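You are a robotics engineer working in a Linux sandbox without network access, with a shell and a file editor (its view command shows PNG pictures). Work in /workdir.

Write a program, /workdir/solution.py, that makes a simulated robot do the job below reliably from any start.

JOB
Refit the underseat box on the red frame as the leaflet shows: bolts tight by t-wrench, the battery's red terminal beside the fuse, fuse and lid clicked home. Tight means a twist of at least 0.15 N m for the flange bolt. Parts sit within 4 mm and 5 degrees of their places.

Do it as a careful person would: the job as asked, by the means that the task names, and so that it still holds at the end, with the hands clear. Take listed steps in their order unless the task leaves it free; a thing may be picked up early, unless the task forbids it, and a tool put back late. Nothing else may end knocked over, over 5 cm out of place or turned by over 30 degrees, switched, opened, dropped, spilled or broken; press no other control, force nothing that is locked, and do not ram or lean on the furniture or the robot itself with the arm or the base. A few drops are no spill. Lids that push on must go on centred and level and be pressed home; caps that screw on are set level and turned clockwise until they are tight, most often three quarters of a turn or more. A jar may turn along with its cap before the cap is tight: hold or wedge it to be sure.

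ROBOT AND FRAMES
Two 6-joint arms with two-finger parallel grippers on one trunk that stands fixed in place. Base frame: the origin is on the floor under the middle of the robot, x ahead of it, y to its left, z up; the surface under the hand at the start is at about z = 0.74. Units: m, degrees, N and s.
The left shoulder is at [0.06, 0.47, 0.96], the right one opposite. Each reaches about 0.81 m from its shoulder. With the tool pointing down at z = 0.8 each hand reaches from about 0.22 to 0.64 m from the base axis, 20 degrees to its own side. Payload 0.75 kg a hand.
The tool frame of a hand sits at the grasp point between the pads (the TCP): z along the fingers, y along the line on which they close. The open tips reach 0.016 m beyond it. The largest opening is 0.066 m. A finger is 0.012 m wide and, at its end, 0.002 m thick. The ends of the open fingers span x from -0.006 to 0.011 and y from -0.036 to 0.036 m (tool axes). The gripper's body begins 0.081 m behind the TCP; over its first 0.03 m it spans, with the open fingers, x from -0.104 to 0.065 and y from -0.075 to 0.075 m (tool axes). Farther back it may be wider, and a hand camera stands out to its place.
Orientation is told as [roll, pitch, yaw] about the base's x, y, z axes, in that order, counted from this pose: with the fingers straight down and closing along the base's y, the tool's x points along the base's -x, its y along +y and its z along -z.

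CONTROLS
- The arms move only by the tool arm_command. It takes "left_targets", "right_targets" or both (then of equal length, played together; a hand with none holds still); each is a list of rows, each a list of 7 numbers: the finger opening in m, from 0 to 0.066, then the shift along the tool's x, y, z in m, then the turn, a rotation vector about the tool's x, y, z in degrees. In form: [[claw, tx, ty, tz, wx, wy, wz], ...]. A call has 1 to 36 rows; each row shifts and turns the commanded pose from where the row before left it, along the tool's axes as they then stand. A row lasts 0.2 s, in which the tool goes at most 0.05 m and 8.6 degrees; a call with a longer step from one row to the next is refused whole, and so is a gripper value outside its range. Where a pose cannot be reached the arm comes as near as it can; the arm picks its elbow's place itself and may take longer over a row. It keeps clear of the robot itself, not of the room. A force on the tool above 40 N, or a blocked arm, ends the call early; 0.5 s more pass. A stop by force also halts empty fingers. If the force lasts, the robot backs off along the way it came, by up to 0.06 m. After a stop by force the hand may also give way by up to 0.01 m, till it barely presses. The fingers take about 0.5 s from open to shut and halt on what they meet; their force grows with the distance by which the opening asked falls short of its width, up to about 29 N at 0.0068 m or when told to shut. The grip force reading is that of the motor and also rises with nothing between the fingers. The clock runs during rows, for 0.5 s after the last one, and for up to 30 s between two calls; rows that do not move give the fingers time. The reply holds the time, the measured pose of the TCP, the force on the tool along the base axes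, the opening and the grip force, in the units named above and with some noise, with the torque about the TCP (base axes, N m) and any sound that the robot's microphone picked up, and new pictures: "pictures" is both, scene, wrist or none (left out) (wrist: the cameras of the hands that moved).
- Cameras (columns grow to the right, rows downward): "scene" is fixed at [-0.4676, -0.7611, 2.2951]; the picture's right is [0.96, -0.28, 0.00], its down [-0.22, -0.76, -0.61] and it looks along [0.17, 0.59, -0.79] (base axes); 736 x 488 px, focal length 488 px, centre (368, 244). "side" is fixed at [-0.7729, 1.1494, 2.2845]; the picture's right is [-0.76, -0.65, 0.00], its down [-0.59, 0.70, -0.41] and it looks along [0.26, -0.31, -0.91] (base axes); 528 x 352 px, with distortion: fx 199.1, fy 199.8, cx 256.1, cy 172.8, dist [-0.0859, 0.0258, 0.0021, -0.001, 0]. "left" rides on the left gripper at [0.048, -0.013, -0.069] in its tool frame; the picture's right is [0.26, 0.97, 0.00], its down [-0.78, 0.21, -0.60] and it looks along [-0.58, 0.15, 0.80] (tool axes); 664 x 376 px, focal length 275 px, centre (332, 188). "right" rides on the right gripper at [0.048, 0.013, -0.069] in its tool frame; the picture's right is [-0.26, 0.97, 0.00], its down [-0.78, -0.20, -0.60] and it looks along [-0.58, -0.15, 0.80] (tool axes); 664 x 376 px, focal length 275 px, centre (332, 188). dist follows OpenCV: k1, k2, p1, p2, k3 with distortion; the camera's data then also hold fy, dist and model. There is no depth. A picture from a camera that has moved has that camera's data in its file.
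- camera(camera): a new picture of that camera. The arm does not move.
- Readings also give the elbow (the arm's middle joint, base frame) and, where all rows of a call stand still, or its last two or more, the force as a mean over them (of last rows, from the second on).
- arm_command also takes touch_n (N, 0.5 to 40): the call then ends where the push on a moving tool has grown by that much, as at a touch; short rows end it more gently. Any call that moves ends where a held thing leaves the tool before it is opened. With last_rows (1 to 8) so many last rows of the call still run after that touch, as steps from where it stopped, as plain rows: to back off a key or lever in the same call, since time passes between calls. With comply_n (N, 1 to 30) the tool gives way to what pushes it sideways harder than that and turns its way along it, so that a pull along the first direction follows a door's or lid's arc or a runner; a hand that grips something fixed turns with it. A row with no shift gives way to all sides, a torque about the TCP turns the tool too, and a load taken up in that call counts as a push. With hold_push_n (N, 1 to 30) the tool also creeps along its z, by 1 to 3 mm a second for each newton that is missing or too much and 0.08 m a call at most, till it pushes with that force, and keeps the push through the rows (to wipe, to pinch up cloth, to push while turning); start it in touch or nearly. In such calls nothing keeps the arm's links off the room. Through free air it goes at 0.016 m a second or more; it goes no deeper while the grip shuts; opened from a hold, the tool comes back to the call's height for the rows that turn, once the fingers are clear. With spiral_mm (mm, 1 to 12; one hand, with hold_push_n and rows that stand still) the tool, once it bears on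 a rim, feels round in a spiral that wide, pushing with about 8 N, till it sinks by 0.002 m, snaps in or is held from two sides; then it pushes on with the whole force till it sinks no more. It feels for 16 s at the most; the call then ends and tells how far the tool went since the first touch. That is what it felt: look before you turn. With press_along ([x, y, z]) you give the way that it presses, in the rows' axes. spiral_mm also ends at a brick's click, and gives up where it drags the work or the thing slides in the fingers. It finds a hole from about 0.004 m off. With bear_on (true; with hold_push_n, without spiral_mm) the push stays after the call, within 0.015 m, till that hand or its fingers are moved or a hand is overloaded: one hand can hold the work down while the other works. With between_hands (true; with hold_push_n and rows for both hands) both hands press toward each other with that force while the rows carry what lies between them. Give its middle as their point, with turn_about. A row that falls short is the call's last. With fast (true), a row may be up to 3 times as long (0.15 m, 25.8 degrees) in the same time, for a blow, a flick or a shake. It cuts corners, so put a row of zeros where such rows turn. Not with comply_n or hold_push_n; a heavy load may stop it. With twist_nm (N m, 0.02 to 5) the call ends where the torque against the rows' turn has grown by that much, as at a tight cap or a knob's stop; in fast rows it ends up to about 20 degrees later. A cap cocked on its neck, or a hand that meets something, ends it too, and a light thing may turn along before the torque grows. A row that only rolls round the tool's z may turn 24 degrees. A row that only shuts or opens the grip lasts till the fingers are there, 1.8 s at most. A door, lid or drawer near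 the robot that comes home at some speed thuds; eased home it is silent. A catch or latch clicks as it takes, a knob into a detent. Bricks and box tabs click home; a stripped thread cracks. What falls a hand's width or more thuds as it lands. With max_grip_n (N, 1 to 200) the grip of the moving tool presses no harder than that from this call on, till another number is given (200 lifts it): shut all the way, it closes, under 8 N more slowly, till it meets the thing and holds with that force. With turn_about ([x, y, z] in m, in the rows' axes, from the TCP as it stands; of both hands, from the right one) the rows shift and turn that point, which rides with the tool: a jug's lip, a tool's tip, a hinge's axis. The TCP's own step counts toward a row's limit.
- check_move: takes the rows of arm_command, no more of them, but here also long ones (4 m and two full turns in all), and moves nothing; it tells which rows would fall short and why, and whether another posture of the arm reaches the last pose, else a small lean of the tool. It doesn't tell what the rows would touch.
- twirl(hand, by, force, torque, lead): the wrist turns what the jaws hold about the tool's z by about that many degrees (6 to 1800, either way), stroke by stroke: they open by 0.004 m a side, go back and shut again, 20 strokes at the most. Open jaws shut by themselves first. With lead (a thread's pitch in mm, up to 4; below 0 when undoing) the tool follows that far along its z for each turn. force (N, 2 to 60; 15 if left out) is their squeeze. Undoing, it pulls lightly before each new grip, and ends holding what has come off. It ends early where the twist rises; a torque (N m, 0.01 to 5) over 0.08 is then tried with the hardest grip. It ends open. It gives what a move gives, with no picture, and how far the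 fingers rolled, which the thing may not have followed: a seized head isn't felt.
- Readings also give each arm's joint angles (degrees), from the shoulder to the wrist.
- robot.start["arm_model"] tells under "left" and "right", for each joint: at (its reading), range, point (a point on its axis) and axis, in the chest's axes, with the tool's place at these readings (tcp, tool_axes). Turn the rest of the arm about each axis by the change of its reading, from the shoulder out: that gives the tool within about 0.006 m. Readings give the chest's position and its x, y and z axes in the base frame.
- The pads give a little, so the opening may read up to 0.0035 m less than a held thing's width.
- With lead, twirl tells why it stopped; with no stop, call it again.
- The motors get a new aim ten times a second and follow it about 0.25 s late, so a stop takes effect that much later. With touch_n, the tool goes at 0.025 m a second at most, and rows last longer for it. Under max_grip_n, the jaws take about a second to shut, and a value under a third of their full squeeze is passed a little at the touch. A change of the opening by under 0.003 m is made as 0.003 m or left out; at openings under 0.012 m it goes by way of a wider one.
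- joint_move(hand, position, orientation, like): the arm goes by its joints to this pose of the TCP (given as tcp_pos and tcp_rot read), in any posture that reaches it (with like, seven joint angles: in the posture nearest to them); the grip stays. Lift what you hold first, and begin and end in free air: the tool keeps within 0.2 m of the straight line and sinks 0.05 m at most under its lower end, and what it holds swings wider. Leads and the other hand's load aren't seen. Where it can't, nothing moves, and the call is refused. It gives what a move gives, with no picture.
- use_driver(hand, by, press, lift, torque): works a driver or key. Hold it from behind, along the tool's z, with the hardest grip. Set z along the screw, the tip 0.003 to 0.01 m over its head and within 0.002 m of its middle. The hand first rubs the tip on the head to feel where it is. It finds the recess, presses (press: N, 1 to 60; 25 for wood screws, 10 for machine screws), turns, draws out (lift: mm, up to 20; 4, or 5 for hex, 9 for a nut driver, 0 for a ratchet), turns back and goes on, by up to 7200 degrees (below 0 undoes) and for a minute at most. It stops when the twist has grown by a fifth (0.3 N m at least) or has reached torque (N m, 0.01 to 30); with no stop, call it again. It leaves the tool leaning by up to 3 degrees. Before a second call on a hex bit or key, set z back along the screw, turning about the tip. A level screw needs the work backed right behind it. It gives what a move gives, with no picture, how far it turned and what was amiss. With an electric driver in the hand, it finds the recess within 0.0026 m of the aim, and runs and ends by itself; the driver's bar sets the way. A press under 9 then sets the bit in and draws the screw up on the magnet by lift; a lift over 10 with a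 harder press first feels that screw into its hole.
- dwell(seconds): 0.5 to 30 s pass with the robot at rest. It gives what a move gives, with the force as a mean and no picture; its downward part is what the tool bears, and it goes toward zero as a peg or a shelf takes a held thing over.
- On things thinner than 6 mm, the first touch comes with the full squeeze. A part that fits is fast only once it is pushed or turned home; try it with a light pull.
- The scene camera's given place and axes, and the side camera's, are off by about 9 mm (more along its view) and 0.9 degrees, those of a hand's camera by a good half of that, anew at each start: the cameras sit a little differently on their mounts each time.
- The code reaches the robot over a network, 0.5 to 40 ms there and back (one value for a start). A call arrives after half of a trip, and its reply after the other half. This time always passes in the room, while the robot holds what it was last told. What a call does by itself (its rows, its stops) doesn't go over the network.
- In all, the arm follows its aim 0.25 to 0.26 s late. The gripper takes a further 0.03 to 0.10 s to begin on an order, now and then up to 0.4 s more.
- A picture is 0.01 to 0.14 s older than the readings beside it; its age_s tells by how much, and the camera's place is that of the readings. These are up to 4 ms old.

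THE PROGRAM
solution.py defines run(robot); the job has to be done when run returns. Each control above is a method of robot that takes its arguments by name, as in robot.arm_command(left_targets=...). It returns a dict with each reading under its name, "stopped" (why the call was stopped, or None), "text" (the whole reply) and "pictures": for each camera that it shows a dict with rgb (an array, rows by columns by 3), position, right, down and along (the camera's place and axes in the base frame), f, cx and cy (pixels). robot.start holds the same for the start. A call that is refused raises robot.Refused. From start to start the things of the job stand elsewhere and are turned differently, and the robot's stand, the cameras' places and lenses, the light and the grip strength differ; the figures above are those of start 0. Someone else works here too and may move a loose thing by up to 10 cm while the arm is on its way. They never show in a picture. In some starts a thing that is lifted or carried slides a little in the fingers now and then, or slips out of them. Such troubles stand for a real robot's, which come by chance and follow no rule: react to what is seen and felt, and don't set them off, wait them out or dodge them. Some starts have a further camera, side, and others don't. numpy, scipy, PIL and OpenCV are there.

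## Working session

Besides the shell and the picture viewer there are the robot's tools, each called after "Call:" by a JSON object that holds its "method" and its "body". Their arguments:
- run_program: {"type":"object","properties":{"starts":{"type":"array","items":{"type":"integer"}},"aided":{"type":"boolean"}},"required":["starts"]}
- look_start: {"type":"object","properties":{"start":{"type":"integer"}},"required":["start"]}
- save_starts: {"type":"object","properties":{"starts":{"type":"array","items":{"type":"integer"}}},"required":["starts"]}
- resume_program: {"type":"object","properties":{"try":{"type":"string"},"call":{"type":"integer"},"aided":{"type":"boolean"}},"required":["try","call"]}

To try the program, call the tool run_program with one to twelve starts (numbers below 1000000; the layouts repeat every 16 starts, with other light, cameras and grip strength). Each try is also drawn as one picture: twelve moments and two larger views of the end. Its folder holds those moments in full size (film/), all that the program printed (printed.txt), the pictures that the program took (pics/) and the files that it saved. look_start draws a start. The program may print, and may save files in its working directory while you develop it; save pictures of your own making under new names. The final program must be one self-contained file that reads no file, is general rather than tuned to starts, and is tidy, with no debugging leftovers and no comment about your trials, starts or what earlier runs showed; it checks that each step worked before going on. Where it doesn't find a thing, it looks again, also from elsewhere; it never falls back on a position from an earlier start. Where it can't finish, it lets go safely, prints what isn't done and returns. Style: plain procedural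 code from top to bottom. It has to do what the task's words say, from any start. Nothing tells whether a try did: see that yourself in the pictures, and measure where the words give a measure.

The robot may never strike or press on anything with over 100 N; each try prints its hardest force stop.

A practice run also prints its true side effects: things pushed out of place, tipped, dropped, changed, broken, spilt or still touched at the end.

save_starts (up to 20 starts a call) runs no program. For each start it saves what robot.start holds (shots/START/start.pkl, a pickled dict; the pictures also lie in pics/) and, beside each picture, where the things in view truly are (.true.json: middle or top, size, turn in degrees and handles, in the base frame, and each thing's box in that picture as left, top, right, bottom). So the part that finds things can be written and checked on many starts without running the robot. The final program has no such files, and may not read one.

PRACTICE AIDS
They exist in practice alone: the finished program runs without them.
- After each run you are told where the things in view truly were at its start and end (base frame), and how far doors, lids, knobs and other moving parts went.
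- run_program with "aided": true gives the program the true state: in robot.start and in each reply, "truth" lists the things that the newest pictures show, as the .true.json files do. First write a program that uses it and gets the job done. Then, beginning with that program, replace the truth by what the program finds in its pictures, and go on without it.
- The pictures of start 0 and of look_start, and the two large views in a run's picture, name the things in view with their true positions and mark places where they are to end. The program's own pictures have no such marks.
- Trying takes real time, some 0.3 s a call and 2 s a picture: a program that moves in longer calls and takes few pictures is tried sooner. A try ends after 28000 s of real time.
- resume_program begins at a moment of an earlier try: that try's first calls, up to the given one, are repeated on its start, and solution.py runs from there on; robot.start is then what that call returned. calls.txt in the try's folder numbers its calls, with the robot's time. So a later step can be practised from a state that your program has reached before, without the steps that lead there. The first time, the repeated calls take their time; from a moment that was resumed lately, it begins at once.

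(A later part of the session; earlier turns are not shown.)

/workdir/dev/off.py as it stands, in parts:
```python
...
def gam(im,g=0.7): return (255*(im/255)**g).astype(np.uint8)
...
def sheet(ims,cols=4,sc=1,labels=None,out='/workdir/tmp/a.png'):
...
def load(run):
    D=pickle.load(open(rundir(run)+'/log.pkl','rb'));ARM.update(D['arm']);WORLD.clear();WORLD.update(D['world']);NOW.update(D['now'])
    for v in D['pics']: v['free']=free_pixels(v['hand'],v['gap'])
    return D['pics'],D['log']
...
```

Call:
{"method": "resume_program", "body": {"try": "032_start0", "call": 541, "aided": true}}

```text
start 0: the program ran to its end; ended at 797 s after 85 calls; force stops 0; side effects: tub fuse is still touched; picture: runs/034_start0/film.png
truly, at the start (base frame, m): underseat box middle [0.55, -0.319, 0.795], turned -29.0 degrees; slim battery middle [0.544, 0.352, 0.787], turned -114.0 degrees; flange bolt middle [0.442, 0.474, 0.747], turned -140.0 degrees; flange bolt middle [0.388, 0.484, 0.755], turned -108.0 degrees; flange bolt middle [0.429, 0.415, 0.747], turned 37.0 degrees; fuse block middle [0.307, 0.223, 0.748], turned -166.0 degrees; battery lid middle [0.597, 0.506, 0.749], turned 169.0 degrees; short t-wrench middle [0.395, 0.54, 0.83], turned 0.0 degrees; leaflet middle [0.794, 0.387, 0.873], turned -88.0 degrees
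truly, at the end (base frame, m): underseat box middle [0.496, 0.05, 0.809], turned -90.0 degrees; slim battery middle [0.496, 0.161, 0.805], turned -90.0 degrees; flange bolt middle [0.388, 0.484, 0.755], turned -108.0 degrees; flange bolt middle [0.363, 0.324, 0.755], turned 79.0 degrees; fuse block middle [0.444, 0.12, 0.833], turned 88.0 degrees; battery lid middle [0.597, 0.506, 0.749], turned 169.0 degrees; short t-wrench middle [0.395, 0.54, 0.83], turned -107.0 degrees; leaflet middle [0.794, 0.387, 0.873], turned -88.0 degrees
0.285, 0.174, 0.748] -99.0 87 {}
   pre fuse [-2.   2.7  0.1] tilt 0.0 az 34.7 yaw -0.6 [-0.245  0.077 -0.071] 0.44820041834488034
   settle True 3 [-0.  -0.1  0. ] [0.1 0.2 0.3]
   settle True 0 [-0.3  0.1 -0.9] [0.3 0.3 0.2]
fuse [287.  -11.1 740. ] tilt 1.1 az -138.4 yaw 0.6 0.3465045933399319
   truth fuse block [0.288, -0.009, 0.757] -180.0 0 {}
   pre fuse [0.5 6.5 0.2] tilt 0.0 az -48.5 yaw -1.2 [ 0.541 -0.107  0.009] 0.43106326507780673
   settle True 3 [0.3 0.1 0.6] [-0.1 -0.1  0.1]
   settle True 0 [-0.1  0.5  0.1] [0.2 0.1 0.1]
   hold fuse [ 1.3 -0.1 -0.6] tilt 0.9 az -124.7 yaw -0.2 0.4167912079818634
   hold fuse [-0.2  0.1 -0.2] tilt 1.0 az -134.5 yaw 2.8 0.3728422046136374
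   settle True 4 [-0.4 -0.3  0. ] [ 0.1 -0.   0.1]
   enter 0 0 [ 0.7  0.8 11. ] tilt 0.2 az -120.7 yaw -0.0
   settle True 3 [-0.  -0.2 -0.7] [ 0.   0.3 -0.2]
   enter 1 0 [-0.5 -0.2 10.3] tilt 0.3 az -110.0 yaw -0.3
[68] entered t 790.1 pad [444.3 117.5 852.8] miss [-0.4 -1.   2.3] dq [-0.2 -0.3  0.   0.1  0.   0.2] F [0.6, -1.6, 0.2] M [0.23, 0.1, 0.01] gap 0.021 29.0
    thing [-0.5 -0.2 10.3] tilt 0.3 az -110.0 yaw -0.3
   truth fuse block [0.444, 0.121, 0.842] 87.0 3 {}
[71] d 0 t 791.7 pad [444.7 117.1 846.6] miss [ 0.4 -0.4  4.1] dq [-0.  -0.3 -0.3  0.   0.5 -0.7] F [-0.7, 0.4, 1.2] M [-0.16, 0.05, 0.15] gap 0.021 28.5
    thing [-0.1  0.   4.1] tilt 0.1 az -119.8 yaw 0.7
   truth fuse block [0.444, 0.12, 0.835] 88.0 3 {}
[74] d 4 t 793.1 pad [444.7 117.  845.5] miss [ 0.4 -0.5  7. ] dq [-0.  -0.6 -0.3 -0.   0.6 -0.7] F [-7.6, 6.5, 2.5] M [0.05, 0.22, 0.21] gap 0.021 29.0
    thing [-0.   0.1  3. ] tilt 0.3 az -128.3 yaw 0.7
   truth fuse block [0.444, 0.12, 0.834] 88.0 3 {}
[77] d 8 t 794.4 pad [444.8 116.9 845.3] miss [ 0.5 -0.6 10.8] dq [-0.  -0.8 -0.7 -0.   1.2 -0.7] F [-6.4, 6.5, 8.6] M [0.19, 0.36, 0.24] gap 0.021 28.9
    thing [0.1 0.2 2.8] tilt 0.3 az -128.3 yaw 0.7
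   truth fuse block [0.444, 0.12, 0.834] 88.0 3 {}
   [80 arm_command] heard: snap
[80] d 12 t 795.8 pad [444.6 116.3 844.1] miss [ 0.4 -1.2 13.6] dq [-0.1 -1.1 -0.6  0.   1.3 -0.8] F [-13.3, 12.2, 9.9] M [-0.13, -0.16, 0.15] gap 0.021 28.7
    thing [0.8 0.1 1.6] tilt 0.5 az -124.3 yaw 0.7
   truth fuse block [0.444, 0.12, 0.833] 88.0 3 {}
[83] d 16 t 797.2 pad [444.7 116.2 844. ] miss [ 0.4 -1.3 17.5] dq [-0.  -1.8 -0.3 -0.1  1.1 -0.7] F [-3.2, 3.4, 17.4] M [0.36, 0.39, 0.15] gap 0.021 28.7
    thing [1.  0.3 1.5] tilt 0.9 az -139.0 yaw 0.7
   truth fuse block [0.444, 0.12, 0.833] 88.0 3 {}
```

```bash
cd /workdir; head -22 runs/034_start0/printed.txt | cut -c1-220; cat > tmp/t5.py <<'EOF'
exec(open('/workdir/dev/off.py').read())
V,L=load(34);print([(i,v['hand'][0],v['call']) for i,v in enumerate(V)])
sheet([gam(V[i]['rgb'],0.6) for i in (4,5,6,8,9,10,11,12,-1)],3,0.75)
EOF
export OMP_NUM_THREADS=1; python tmp/t5.py
```

```text
{'name': 'fuse block', 'centre': [0.293, 0.164, 0.748], 'size': [0.016, 0.022, 0.034], 'yaw': 130.0, 'tilt': 87, 'foot_top_z': [0.739, 0.757]}
[('[303.4 149.  746.7] tilt 88.5 az 129.7 yaw 134.1', np.float64(0.3189430510576899)), ('[281.7 175.2 746.9] tilt 88.6 az -50.2 yaw -27.4', np.float64(0.39769608957280966))]
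   truth fuse block [0.293, 0.164, 0.748] 130.0 87 {}
   pre fuse [ 0.3  0.1 -0.1] tilt 0.0 az 154.6 yaw 0.0 [-0.163  0.312 -0.033] 0.38175628655160604
   settle True 2 [ 0.3 -0.   0.1] [ 0.2  0.1 -0. ]
   settle True 0 [-0.   0.3  0. ] [ 0.2  0.  -0.1]
fuse [282.6 154.9 746.5] tilt 87.2 az 81.5 yaw 80.8 0.42618702410537107
   truth fuse block [0.285, 0.174, 0.748] -99.0 87 {}
   pre fuse [-2.   2.7  0.1] tilt 0.0 az 34.7 yaw -0.6 [-0.245  0.077 -0.071] 0.44820041834488034
   settle True 3 [-0.  -0.1  0. ] [0.1 0.2 0.3]
   settle True 0 [-0.3  0.1 -0.9] [0.3 0.3 0.2]
fuse [287.  -11.1 740. ] tilt 1.1 az -138.4 yaw 0.6 0.3465045933399319
   truth fuse block [0.288, -0.009, 0.757] -180.0 0 {}
   pre fuse [0.5 6.5 0.2] tilt 0.0 az -48.5 yaw -1.2 [ 0.541 -0.107  0.009] 0.43106326507780673
   settle True 3 [0.3 0.1 0.6] [-0.1 -0.1  0.1]
   settle True 0 [-0.1  0.5  0.1] [0.2 0.1 0.1]
   hold fuse [ 1.3 -0.1 -0.6] tilt 0.9 az -124.7 yaw -0.2 0.4167912079818634
   hold fuse [-0.2  0.1 -0.2] tilt 1.0 az -134.5 yaw 2.8 0.3728422046136374
   settle True 4 [-0.4 -0.3  0. ] [ 0.1 -0.   0.1]
   enter 0 0 [ 0.7  0.8 11. ] tilt 0.2 az -120.7 yaw -0.0
   settle True 3 [-0.  -0.2 -0.7] [ 0.   0.3 -0.2]
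   enter 1 0 [-0.5 -0.2 10.3] tilt 0.3 az -110.0 yaw -0.3
[(0, 'l', 4), (1, 'l', 6), (2, 'l', 8), (3, 'l', 10), (4, 'l', 12), (5, 'l', 24), (6, 'l', 26), (7, 'l', 28), (8, 'l', 41), (9, 'l', 43), (10, 'l', 45), (11, 'l', 53), (12, 'l', 55), (13, 'r', 57), (14, 'l', 69), (15, 'r', 70), (16, 'l', 72), (17, 'r', 73), (18, 'l', 75), (19, 'r', 76), (20, 'l', 78), (21, 'r', 79), (22, 'l', 81), (23, 'r', 82), (24, 'l', 84), (25, 'r', 85)]
```

View /workdir/tmp/a.png

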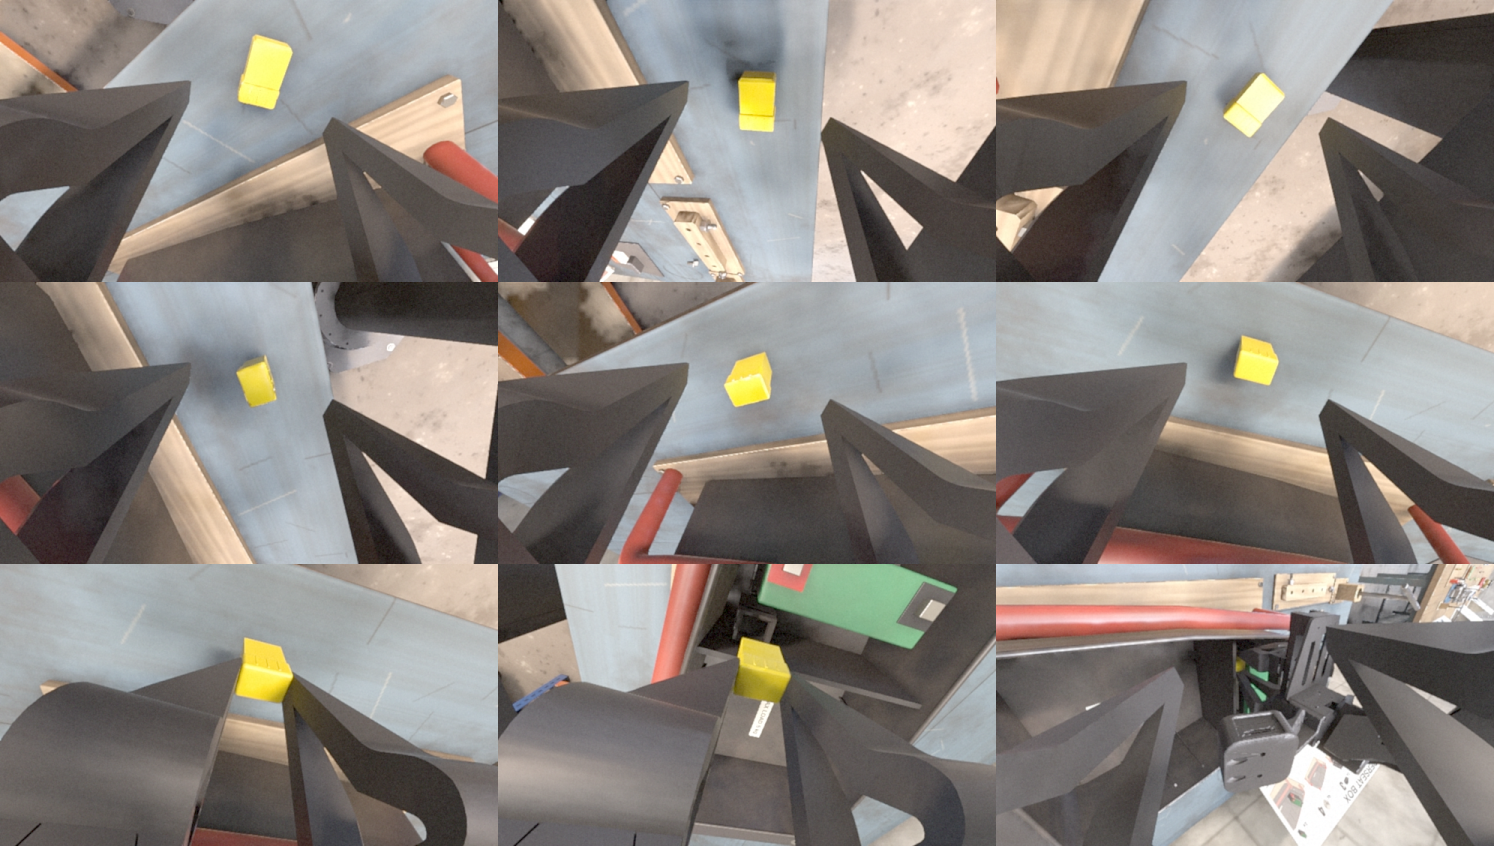

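```bash
cd /workdir; ls; ls src dev tmp; wc -l src/*.py
```

```text
dev
pics
runs
shots
solution.py
src
start0
tmp
dev:
ba0.py
ba1.py
base0.py
bx.py
c0.py
c1.py
cal0.py
cv.py
dbg.py
e1.py
e10.py
e11.py
e12.py
e13.py
e14.py
e15.py
e16.py
e17.py
e18.py
e19.py
e2.py
e20.py
e21.py
e22.py
e3.py
e4.py
e5.py
e6.py
e7.py
e8.py
e9.py
edgefit.py
fit0.py
k2.py
k3.py
kba.py
kin.py
lay.py
ld.py
mk.sh
mont.py
mot0.py
mot1.py
off.py
old_p6.py
ortho.py
sh.py
truth.py
w0.py
w1.py

src:
p1.py
p2.py
p3.py
p4.py
p5.py
p6.py
p8.py

tmp:
Tbox0.pkl
a.png
b.png
ba_004_start0.pkl
ba_all0.pkl
cal0.pkl
fr.pkl
kba_full.pkl
kba_grav+intr+base.pkl
kba_grav+intr+s+f1.pkl
kba_grav+intr.pkl
kba_grav.pkl
kba_off.pkl
m_left_0.png
m_left_12.png
m_left_6.png
m_right_0.png
m_right_12.png
m_right_6.png
m_scene_0.png
m_scene_12.png
m_scene_6.png
m_side_0.png
m_side_12.png
m_side_6.png
o1.txt
o2.txt
t1.py
t2.py
t3.py
t4.py
t5.py
  221 src/p1.py
  134 src/p2.py
  132 src/p3.py
  210 src/p4.py
   78 src/p5.py
  149 src/p6.py
  116 src/p8.py
 1040 total
```

```bash
cd /workdir; cat src/p1*.py src/p2*.py
```

```text
"""Refit the underseat box on the red frame: box, four bolts, battery, fuse, lid."""
from itertools import combinations, product

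import cv2
import numpy as np
import scipy.sparse as sparse
from scipy.sparse.csgraph import connected_components, dijkstra
from scipy.spatial.transform import Rotation

MM = 0.001
X, Y, Z = np.eye(3)
HANDS = ('left', 'right')
OTHER = {'left': 'right', 'right': 'left'}
SIDE = {'left': 1, 'right': -1}
RANDOM = np.random.default_rng(0)

NOW = {}      # the robot, its last readings and the height of the table
ARM = {}      # for each hand: its calibration, its last order and what it holds
PLACE = {}    # for each thing: its pose
WORLD = {}    # for each thing: the blocks that the arms have to keep clear of


class Failed(Exception):
    """A step could not be done."""


# ---------------------------------------------------------------- geometry

def unit(v):
    return np.asarray(v, float) / np.linalg.norm(v, axis=-1, keepdims=True)


def rot(axis, degrees):
    return Rotation.from_rotvec(np.asarray(axis, float) * np.radians(degrees)).as_matrix()


def rz(degrees):
    c, s = np.cos(np.radians(degrees)), np.sin(np.radians(degrees))
    return np.array([[c, -s, 0], [s, c, 0], [0, 0, 1]])


def ry(degrees):
    c, s = np.cos(np.radians(degrees)), np.sin(np.radians(degrees))
    return np.array([[c, 0, s], [0, 1, 0], [-s, 0, c]])


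def rvec(R):
    return np.degrees(Rotation.from_matrix(R).as_rotvec())


def pose(R, p=(0, 0, 0)):
    T = np.eye(4)
    T[:3, :3], T[:3, 3] = R, p
    return T


def shift(p):
    return pose(np.eye(3), p)


def up(height):
    return shift(Z * height)


def about(point, R):
    return shift(point) @ pose(R) @ shift(-np.asarray(point))


def inv(T):
    return pose(T[:3, :3].T, -T[:3, :3].T @ T[:3, 3])


def at(T, points):
    return np.asarray(points, float) @ T[:3, :3].T + T[:3, 3]


def twist(v):
    """The pose for a shift in mm and a rotation vector in degrees."""
    return pose(rot(v[3:], 1), np.asarray(v[:3]) * MM)


def apart(A, B):
    return np.linalg.norm(A[:3, 3] - B[:3, 3])


def angle(A, B):
    cosine = (np.sum(A[:3, :3] * B[:3, :3]) - 1) / 2
    return np.degrees(np.arccos(np.clip(cosine, -1, 1)))


def between(A, B, t):
    R = rot(rvec(B[:3, :3] @ A[:3, :3].T), t) @ A[:3, :3]
    return pose(R, A[:3, 3] + t * (B - A)[:3, 3])


def bearing(v):
    return np.degrees(np.arctan2(v[1], v[0]))


def slant(v):
    """The angle between a direction and the vertical."""
    return np.degrees(np.arctan2(np.hypot(v[0], v[1]), v[2]))


def wrap(degrees, period=360):
    return (np.asarray(degrees) + period / 2) % period - period / 2


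def level(T):
    return pose(rz(bearing(T[:3, 0])), T[:3, 3])


# -------------------------------------------------------------- kinematics

DOWN = np.diag([-1.0, 1, -1])
SHOULDER = {h: np.array([0.06, 0.47 * SIDE[h], 0.96]) for h in HANDS}
JOINT_SIGN = {'left': np.array([-1.0, 1, 1, -1, 1, -1]), 'right': np.ones(6)}
UPPER_ARM, FOREARM, HAND = np.array([0.0595, 0, 0.3]), 0.3, 0.1998
LOWEST = np.array([-175, -104, 2, -175, -105, -175])
HIGHEST = np.array([175, 70, 178, 175, 126, 175])
STIFFNESS = np.array([300, 250, 250, 65, 110, 10])
PAD = np.array([2.7, 0, 12]) * MM    # middle of the fingertips' pads in the tool frame


def pointing(azimuth, tilt, roll=0):
    """The tool leaning from straight down toward an azimuth; with no roll its camera is low."""
    return rz(azimuth) @ ry(-tilt) @ DOWN @ rz(roll)


def chain(h, q):
    """The joints' axes, a point on each of them, and the pose of the tool."""
    R1 = rz(q[0])
    R2 = R1 @ ry(q[1])
    R3 = R2 @ ry(q[2])
    R4 = R3 @ rz(q[3])
    R5 = R4 @ ry(q[4])
    elbow = SHOULDER[h] + R2 @ UPPER_ARM
    wrist = elbow + R3[:, 2] * FOREARM
    axes = np.array([Z, R1[:, 1], R2[:, 1], R3[:, 2], R4[:, 1], R5[:, 2]])
    points = np.array([SHOULDER[h], SHOULDER[h], elbow, wrist, wrist, wrist])
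    return axes, points, pose(R5 @ rz(q[5]), wrist + R5[:, 2] * HAND)


def fk(h, q):
    return chain(h, q)[2]


def ik(h, T, near, margin):
    """The joint angles nearest to `near` that reach T, or None."""
    w = T[:3, 3] - T[:3, 2] * HAND - SHOULDER[h]
    upper, crank = np.linalg.norm(UPPER_ARM), slant(UPPER_ARM)
    cosine = (w @ w - upper ** 2 - FOREARM ** 2) / (2 * upper * FOREARM)
    if abs(cosine) > 1 - max(margin, 0) * 0.006:
        return None
    bend = np.arccos(cosine)
    lead = np.degrees(np.arctan2(FOREARM * np.sin(bend), upper + FOREARM * cosine))
    arm = [bearing(w), slant(w) - lead - crank, np.degrees(bend) + crank]
    M = (rz(arm[0]) @ ry(arm[1] + arm[2])).T @ T[:3, :3]
    a, b, c = bearing(M[:, 2]), slant(M[:, 2]), bearing([-M[2, 0], M[2, 1]])
    both = [np.array(arm + [a, b, c]), np.array(arm + [wrap(a + 180), -b, wrap(c + 180)])]
    fit = [q for q in both if np.all(q > LOWEST + margin) and np.all(q < HIGHEST - margin)]
    return min(fit, key=lambda q: np.abs(q - near).sum(), default=None)


def read_pose(h):
    R = Rotation.from_euler('xyz', NOW['read'][h + '_tcp_rot'], degrees=True).as_matrix()
    return pose(R @ DOWN, NOW['read'][h + '_tcp_pos'])


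def joints(h):
    """The joint angles as read, made finer by the reading of the tool's pose."""
    q = np.delete(NOW['read'][h + '_joint angles'], 2) * JOINT_SIGN[h]
    fine = ik(h, read_pose(h), q, -10)
    return fine if fine is not None and np.abs(fine - q).max() < 0.15 else q


def opening(h):
    return NOW['read'][h + '_finger_gap']


def tool_at(h, q):
    """Where the tool truly is at these joint readings."""
    return ARM[h]['base'] @ fk(h, q + ARM[h]['offsets'])


def here(h):
    return tool_at(h, joints(h))


def goal(h):
    return tool_at(h, ARM[h]['q'])


def solve(h, T, near=None, margin=3):
    """The joint readings at which the tool truly is at T, or None."""
    q = ik(h, inv(ARM[h]['base']) @ T, ARM[h]['q'] if near is None else near, margin)
    return None if q is None else q - ARM[h]['offsets']


def arc(h, q0, q1, step=0.035, turn=7):
    """Even steps of the joints from q0 to q1."""
    Ts = [fk(h, q) for q in np.linspace(q0, q1, 7)]
    longest = max(max(apart(A, B) / step, angle(A, B) / turn) for A, B in zip(Ts, Ts[1:]))
    return list(np.linspace(q0, q1, int(6 * longest) + 2)[1:])


def trace(h, q0, poses):
    """The joint angles along some poses of the tool, or None if one can't be reached."""
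    qs = [q0]
    for T in poses:
        q = solve(h, T, qs[-1], 1.5)
        if q is None or np.abs(q - qs[-1]).max() > 35:
            return None
        qs.append(q)
    return qs[1:]


def straight(h, q0, B, step=0.02, turn=6):
    A = tool_at(h, q0)
    n = int(max(apart(A, B) / step, angle(A, B) / turn)) + 1
    return trace(h, q0, [between(A, B, (i + 1) / n) for i in range(n)])


# ------------------------------------------------- driving the soft joints

def call(control, **arguments):
    reply = getattr(NOW['robot'], control)(**arguments)
    if 'left_tcp_pos' in reply:
        NOW['read'] = reply
    return reply


def torques(h, q, force, point):
    """The joint torques from a force on a point that is given in the tool frame."""
    axes, points, T = chain(h, q)
    return np.cross(axes, at(T, point) - points) @ force


def aim(h, q, way=0, force=None):
    """The aim that holds the joints at q against gravity, and against friction on their way."""
    axes, points, T = chain(h, q)
    shoulder, elbow, wrist = points[1:4]
    links = ((0.8, 0.3 * shoulder + 0.7 * elbow, 2), (0.35, 0.65 * elbow + 0.35 * wrist, 3),
             (0.45, 0.15 * elbow + 0.85 * wrist, 4), (0.85, wrist + 0.07 * T[:3, 2], 6))
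    own = np.zeros(6)
    for mass, centre, n in links:
        own[:n] -= 9.81 * mass * np.cross(axes[:n], centre - points[:n])[:, 2]
    load = torques(h, q, -9.81 * ARM[h]['mass'] * Z, ARM[h]['centre'])
    push = 0 if force is None else torques(h, q, force, ARM[h]['contact'])
    sag = own * [0, 0.125, 0.15, 0.5, 0.3, 0] + np.degrees((load - push) / STIFFNESS)
    friction = [0.13, 0.19, 0.12, 0.22, 0.25, 0.11] + np.abs(own + load) * [0, 0.08, 0.083, 0.12, 0, 0]
    return q - sag + friction * way


def send(h, aims, gap=None, **options):
    """Play a list of joint aims as rows; `gap` is one opening, or one for each aim."""
    arm, rows = ARM[h], []
    gaps = np.broadcast_to(arm['gap'] if gap is None else gap, len(aims))
    for q, claw in zip(aims, gaps):
        A, B = fk(h, arm['aim']), fk(h, q)
        n = int(max(apart(A, B) / 0.04, angle(A, B) / 7.5)) + 1
        for step in np.linspace(arm['aim'], q, n + 1)[1:]:
            B = fk(h, step)
            D, A = inv(A) @ B, B
            rows.append([float(x) for x in (claw, *D[:3, 3], *rvec(D[:3, :3]))])
        arm['aim'], arm['gap'] = q, claw
    for i in range(0, len(rows), 36):
        reply = call('arm_command', **{h + '_targets': rows[i:i + 36]}, **options)
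        if reply['stopped']:
            resync(h)
            return False
    return True


def resync(h):
    """Order the pose in which the arm is, so that the running sum of the rows is known again."""
    arm = ARM[h]
    arm['q'] = joints(h)
    arm['aim'] = aim(h, arm['q'])
    T = fk(h, arm['aim'])
    turn = Rotation.from_matrix(T[:3, :3] @ DOWN).as_euler('xyz', degrees=True)
    like = np.insert(arm['q'] * JOINT_SIGN[h], 2, 0)
    call('joint_move', hand=h, position=T[:3, 3].tolist(), orientation=turn.tolist(), like=like.tolist())


def follow(h, qs, gap=None, force=None, **options):
    """Lead the joints through qs, taking up their friction on the way and easing off at the end."""
    last, way, aims = joints(h), np.zeros(6), []
    for q in qs:
        moves = np.abs(q - last) > 0.03
        way, last = np.where(moves, np.sign(q - last), way), np.where(moves, q, last)
        aims.append(aim(h, q, 0.85 * way, force))
    ARM[h]['q'] = qs[-1]
    return send(h, aims + [aims[-1], aim(h, qs[-1], 0, force)], gap, **options)


def learn(h, gain=0.2):
    """The sum of the rows drifts: after a move in free air, correct it by where the arm came to rest."""
    ARM[h]['aim'] = ARM[h]['aim'] + gain * np.clip(joints(h) - ARM[h]['q'], -2, 2)


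def line(h, T, gap=None, step=0.02, turn=6, **options):
    qs = straight(h, ARM[h]['q'], T, step, turn)
    if qs is None:
        raise Failed('a straight move is out of reach')
    return follow(h, qs, gap, **options)


def grip(h, gap, rows=2, **options):
    send(h, [ARM[h]['aim']] * rows, gap, **options)
    return opening(h)


def settle(h, T, point=PAD, tolerance=0.0005, lever=0.012, tries=8):
    """Bring the tool to T by small pushes on a few joints at a time. What counts is the place of
    `point`, its height less than the rest, and the turn as it shows on an arm of length `lever`."""
    weight, boost = np.array([1, 1, 0.5]), np.full(6, 0.7)
    scatter = np.array([0.2, 0.35, 0.3, 0.2, 0.2, 0.1]) * MM
    for attempt in range(tries + 1):
        q = joints(h)
        now = tool_at(h, q)
        error = np.r_[(at(T, point) - at(now, point)) * weight, lever * np.radians(rvec((T @ inv(now))[:3, :3]))]
        if np.linalg.norm(error) < tolerance or attempt == tries:
            break
        J = np.radians(np.r_[[torques(h, q, row, point) for row in np.diag(weight)], lever * chain(h, q)[0].T])
        plans = []
        for some in (list(c) for n in range(1, 6) for c in combinations(range(6), n)):
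            dq = np.zeros(6)
            dq[some] = np.linalg.solve(J[:, some].T @ J[:, some] + 1e-7 * np.eye(len(some)), J[:, some].T @ error)
            plans.append((np.sum((error - J @ dq) ** 2) + 1e-7 * dq @ dq + np.sum(scatter[some] ** 2), dq))
        dq = min(plans, key=lambda plan: plan[0])[1]
        ARM[h]['q'] = q + dq
        send(h, [aim(h, q + dq, np.sign(dq) * boost)] * 2 + [aim(h, q + dq)])
        done = np.divide(joints(h) - q, dq, out=np.ones(6), where=dq != 0)
        boost += 0.12 * (done < 0.5) - 0.1 * (done > 1.5)
        learn(h, 0.3)
    ARM[h]['q'] = q
    return np.linalg.norm(error) < tolerance


def hold(h, points=(), mass=0, centre=PAD, contact=PAD):
    """Note what a hand holds: its outline, mass, centre and bearing point, in the tool frame."""
    ARM[h].update(held=np.reshape(points, (-1, 3)), mass=mass, centre=centre, contact=contact)


def begin(robot):
    NOW.update(robot=robot, read=robot.start, table=0.74)
    WORLD.clear()
    for h in HANDS:
        s = SIDE[h]
        axes = [[0.2565 * s, 0.9666, 0], [-0.7752, 0.2057 * s, -0.5972], [-0.5772, 0.1532 * s, 0.8021]]
        mount = pose(Rotation.from_matrix(np.transpose(axes)).as_matrix(), [0.0477, -0.0127 * s, -0.0697])
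        ARM[h] = dict(gap=0.066, base=np.eye(4), offsets=np.zeros(6), mount=mount)
        hold(h)
        resync(h)
```

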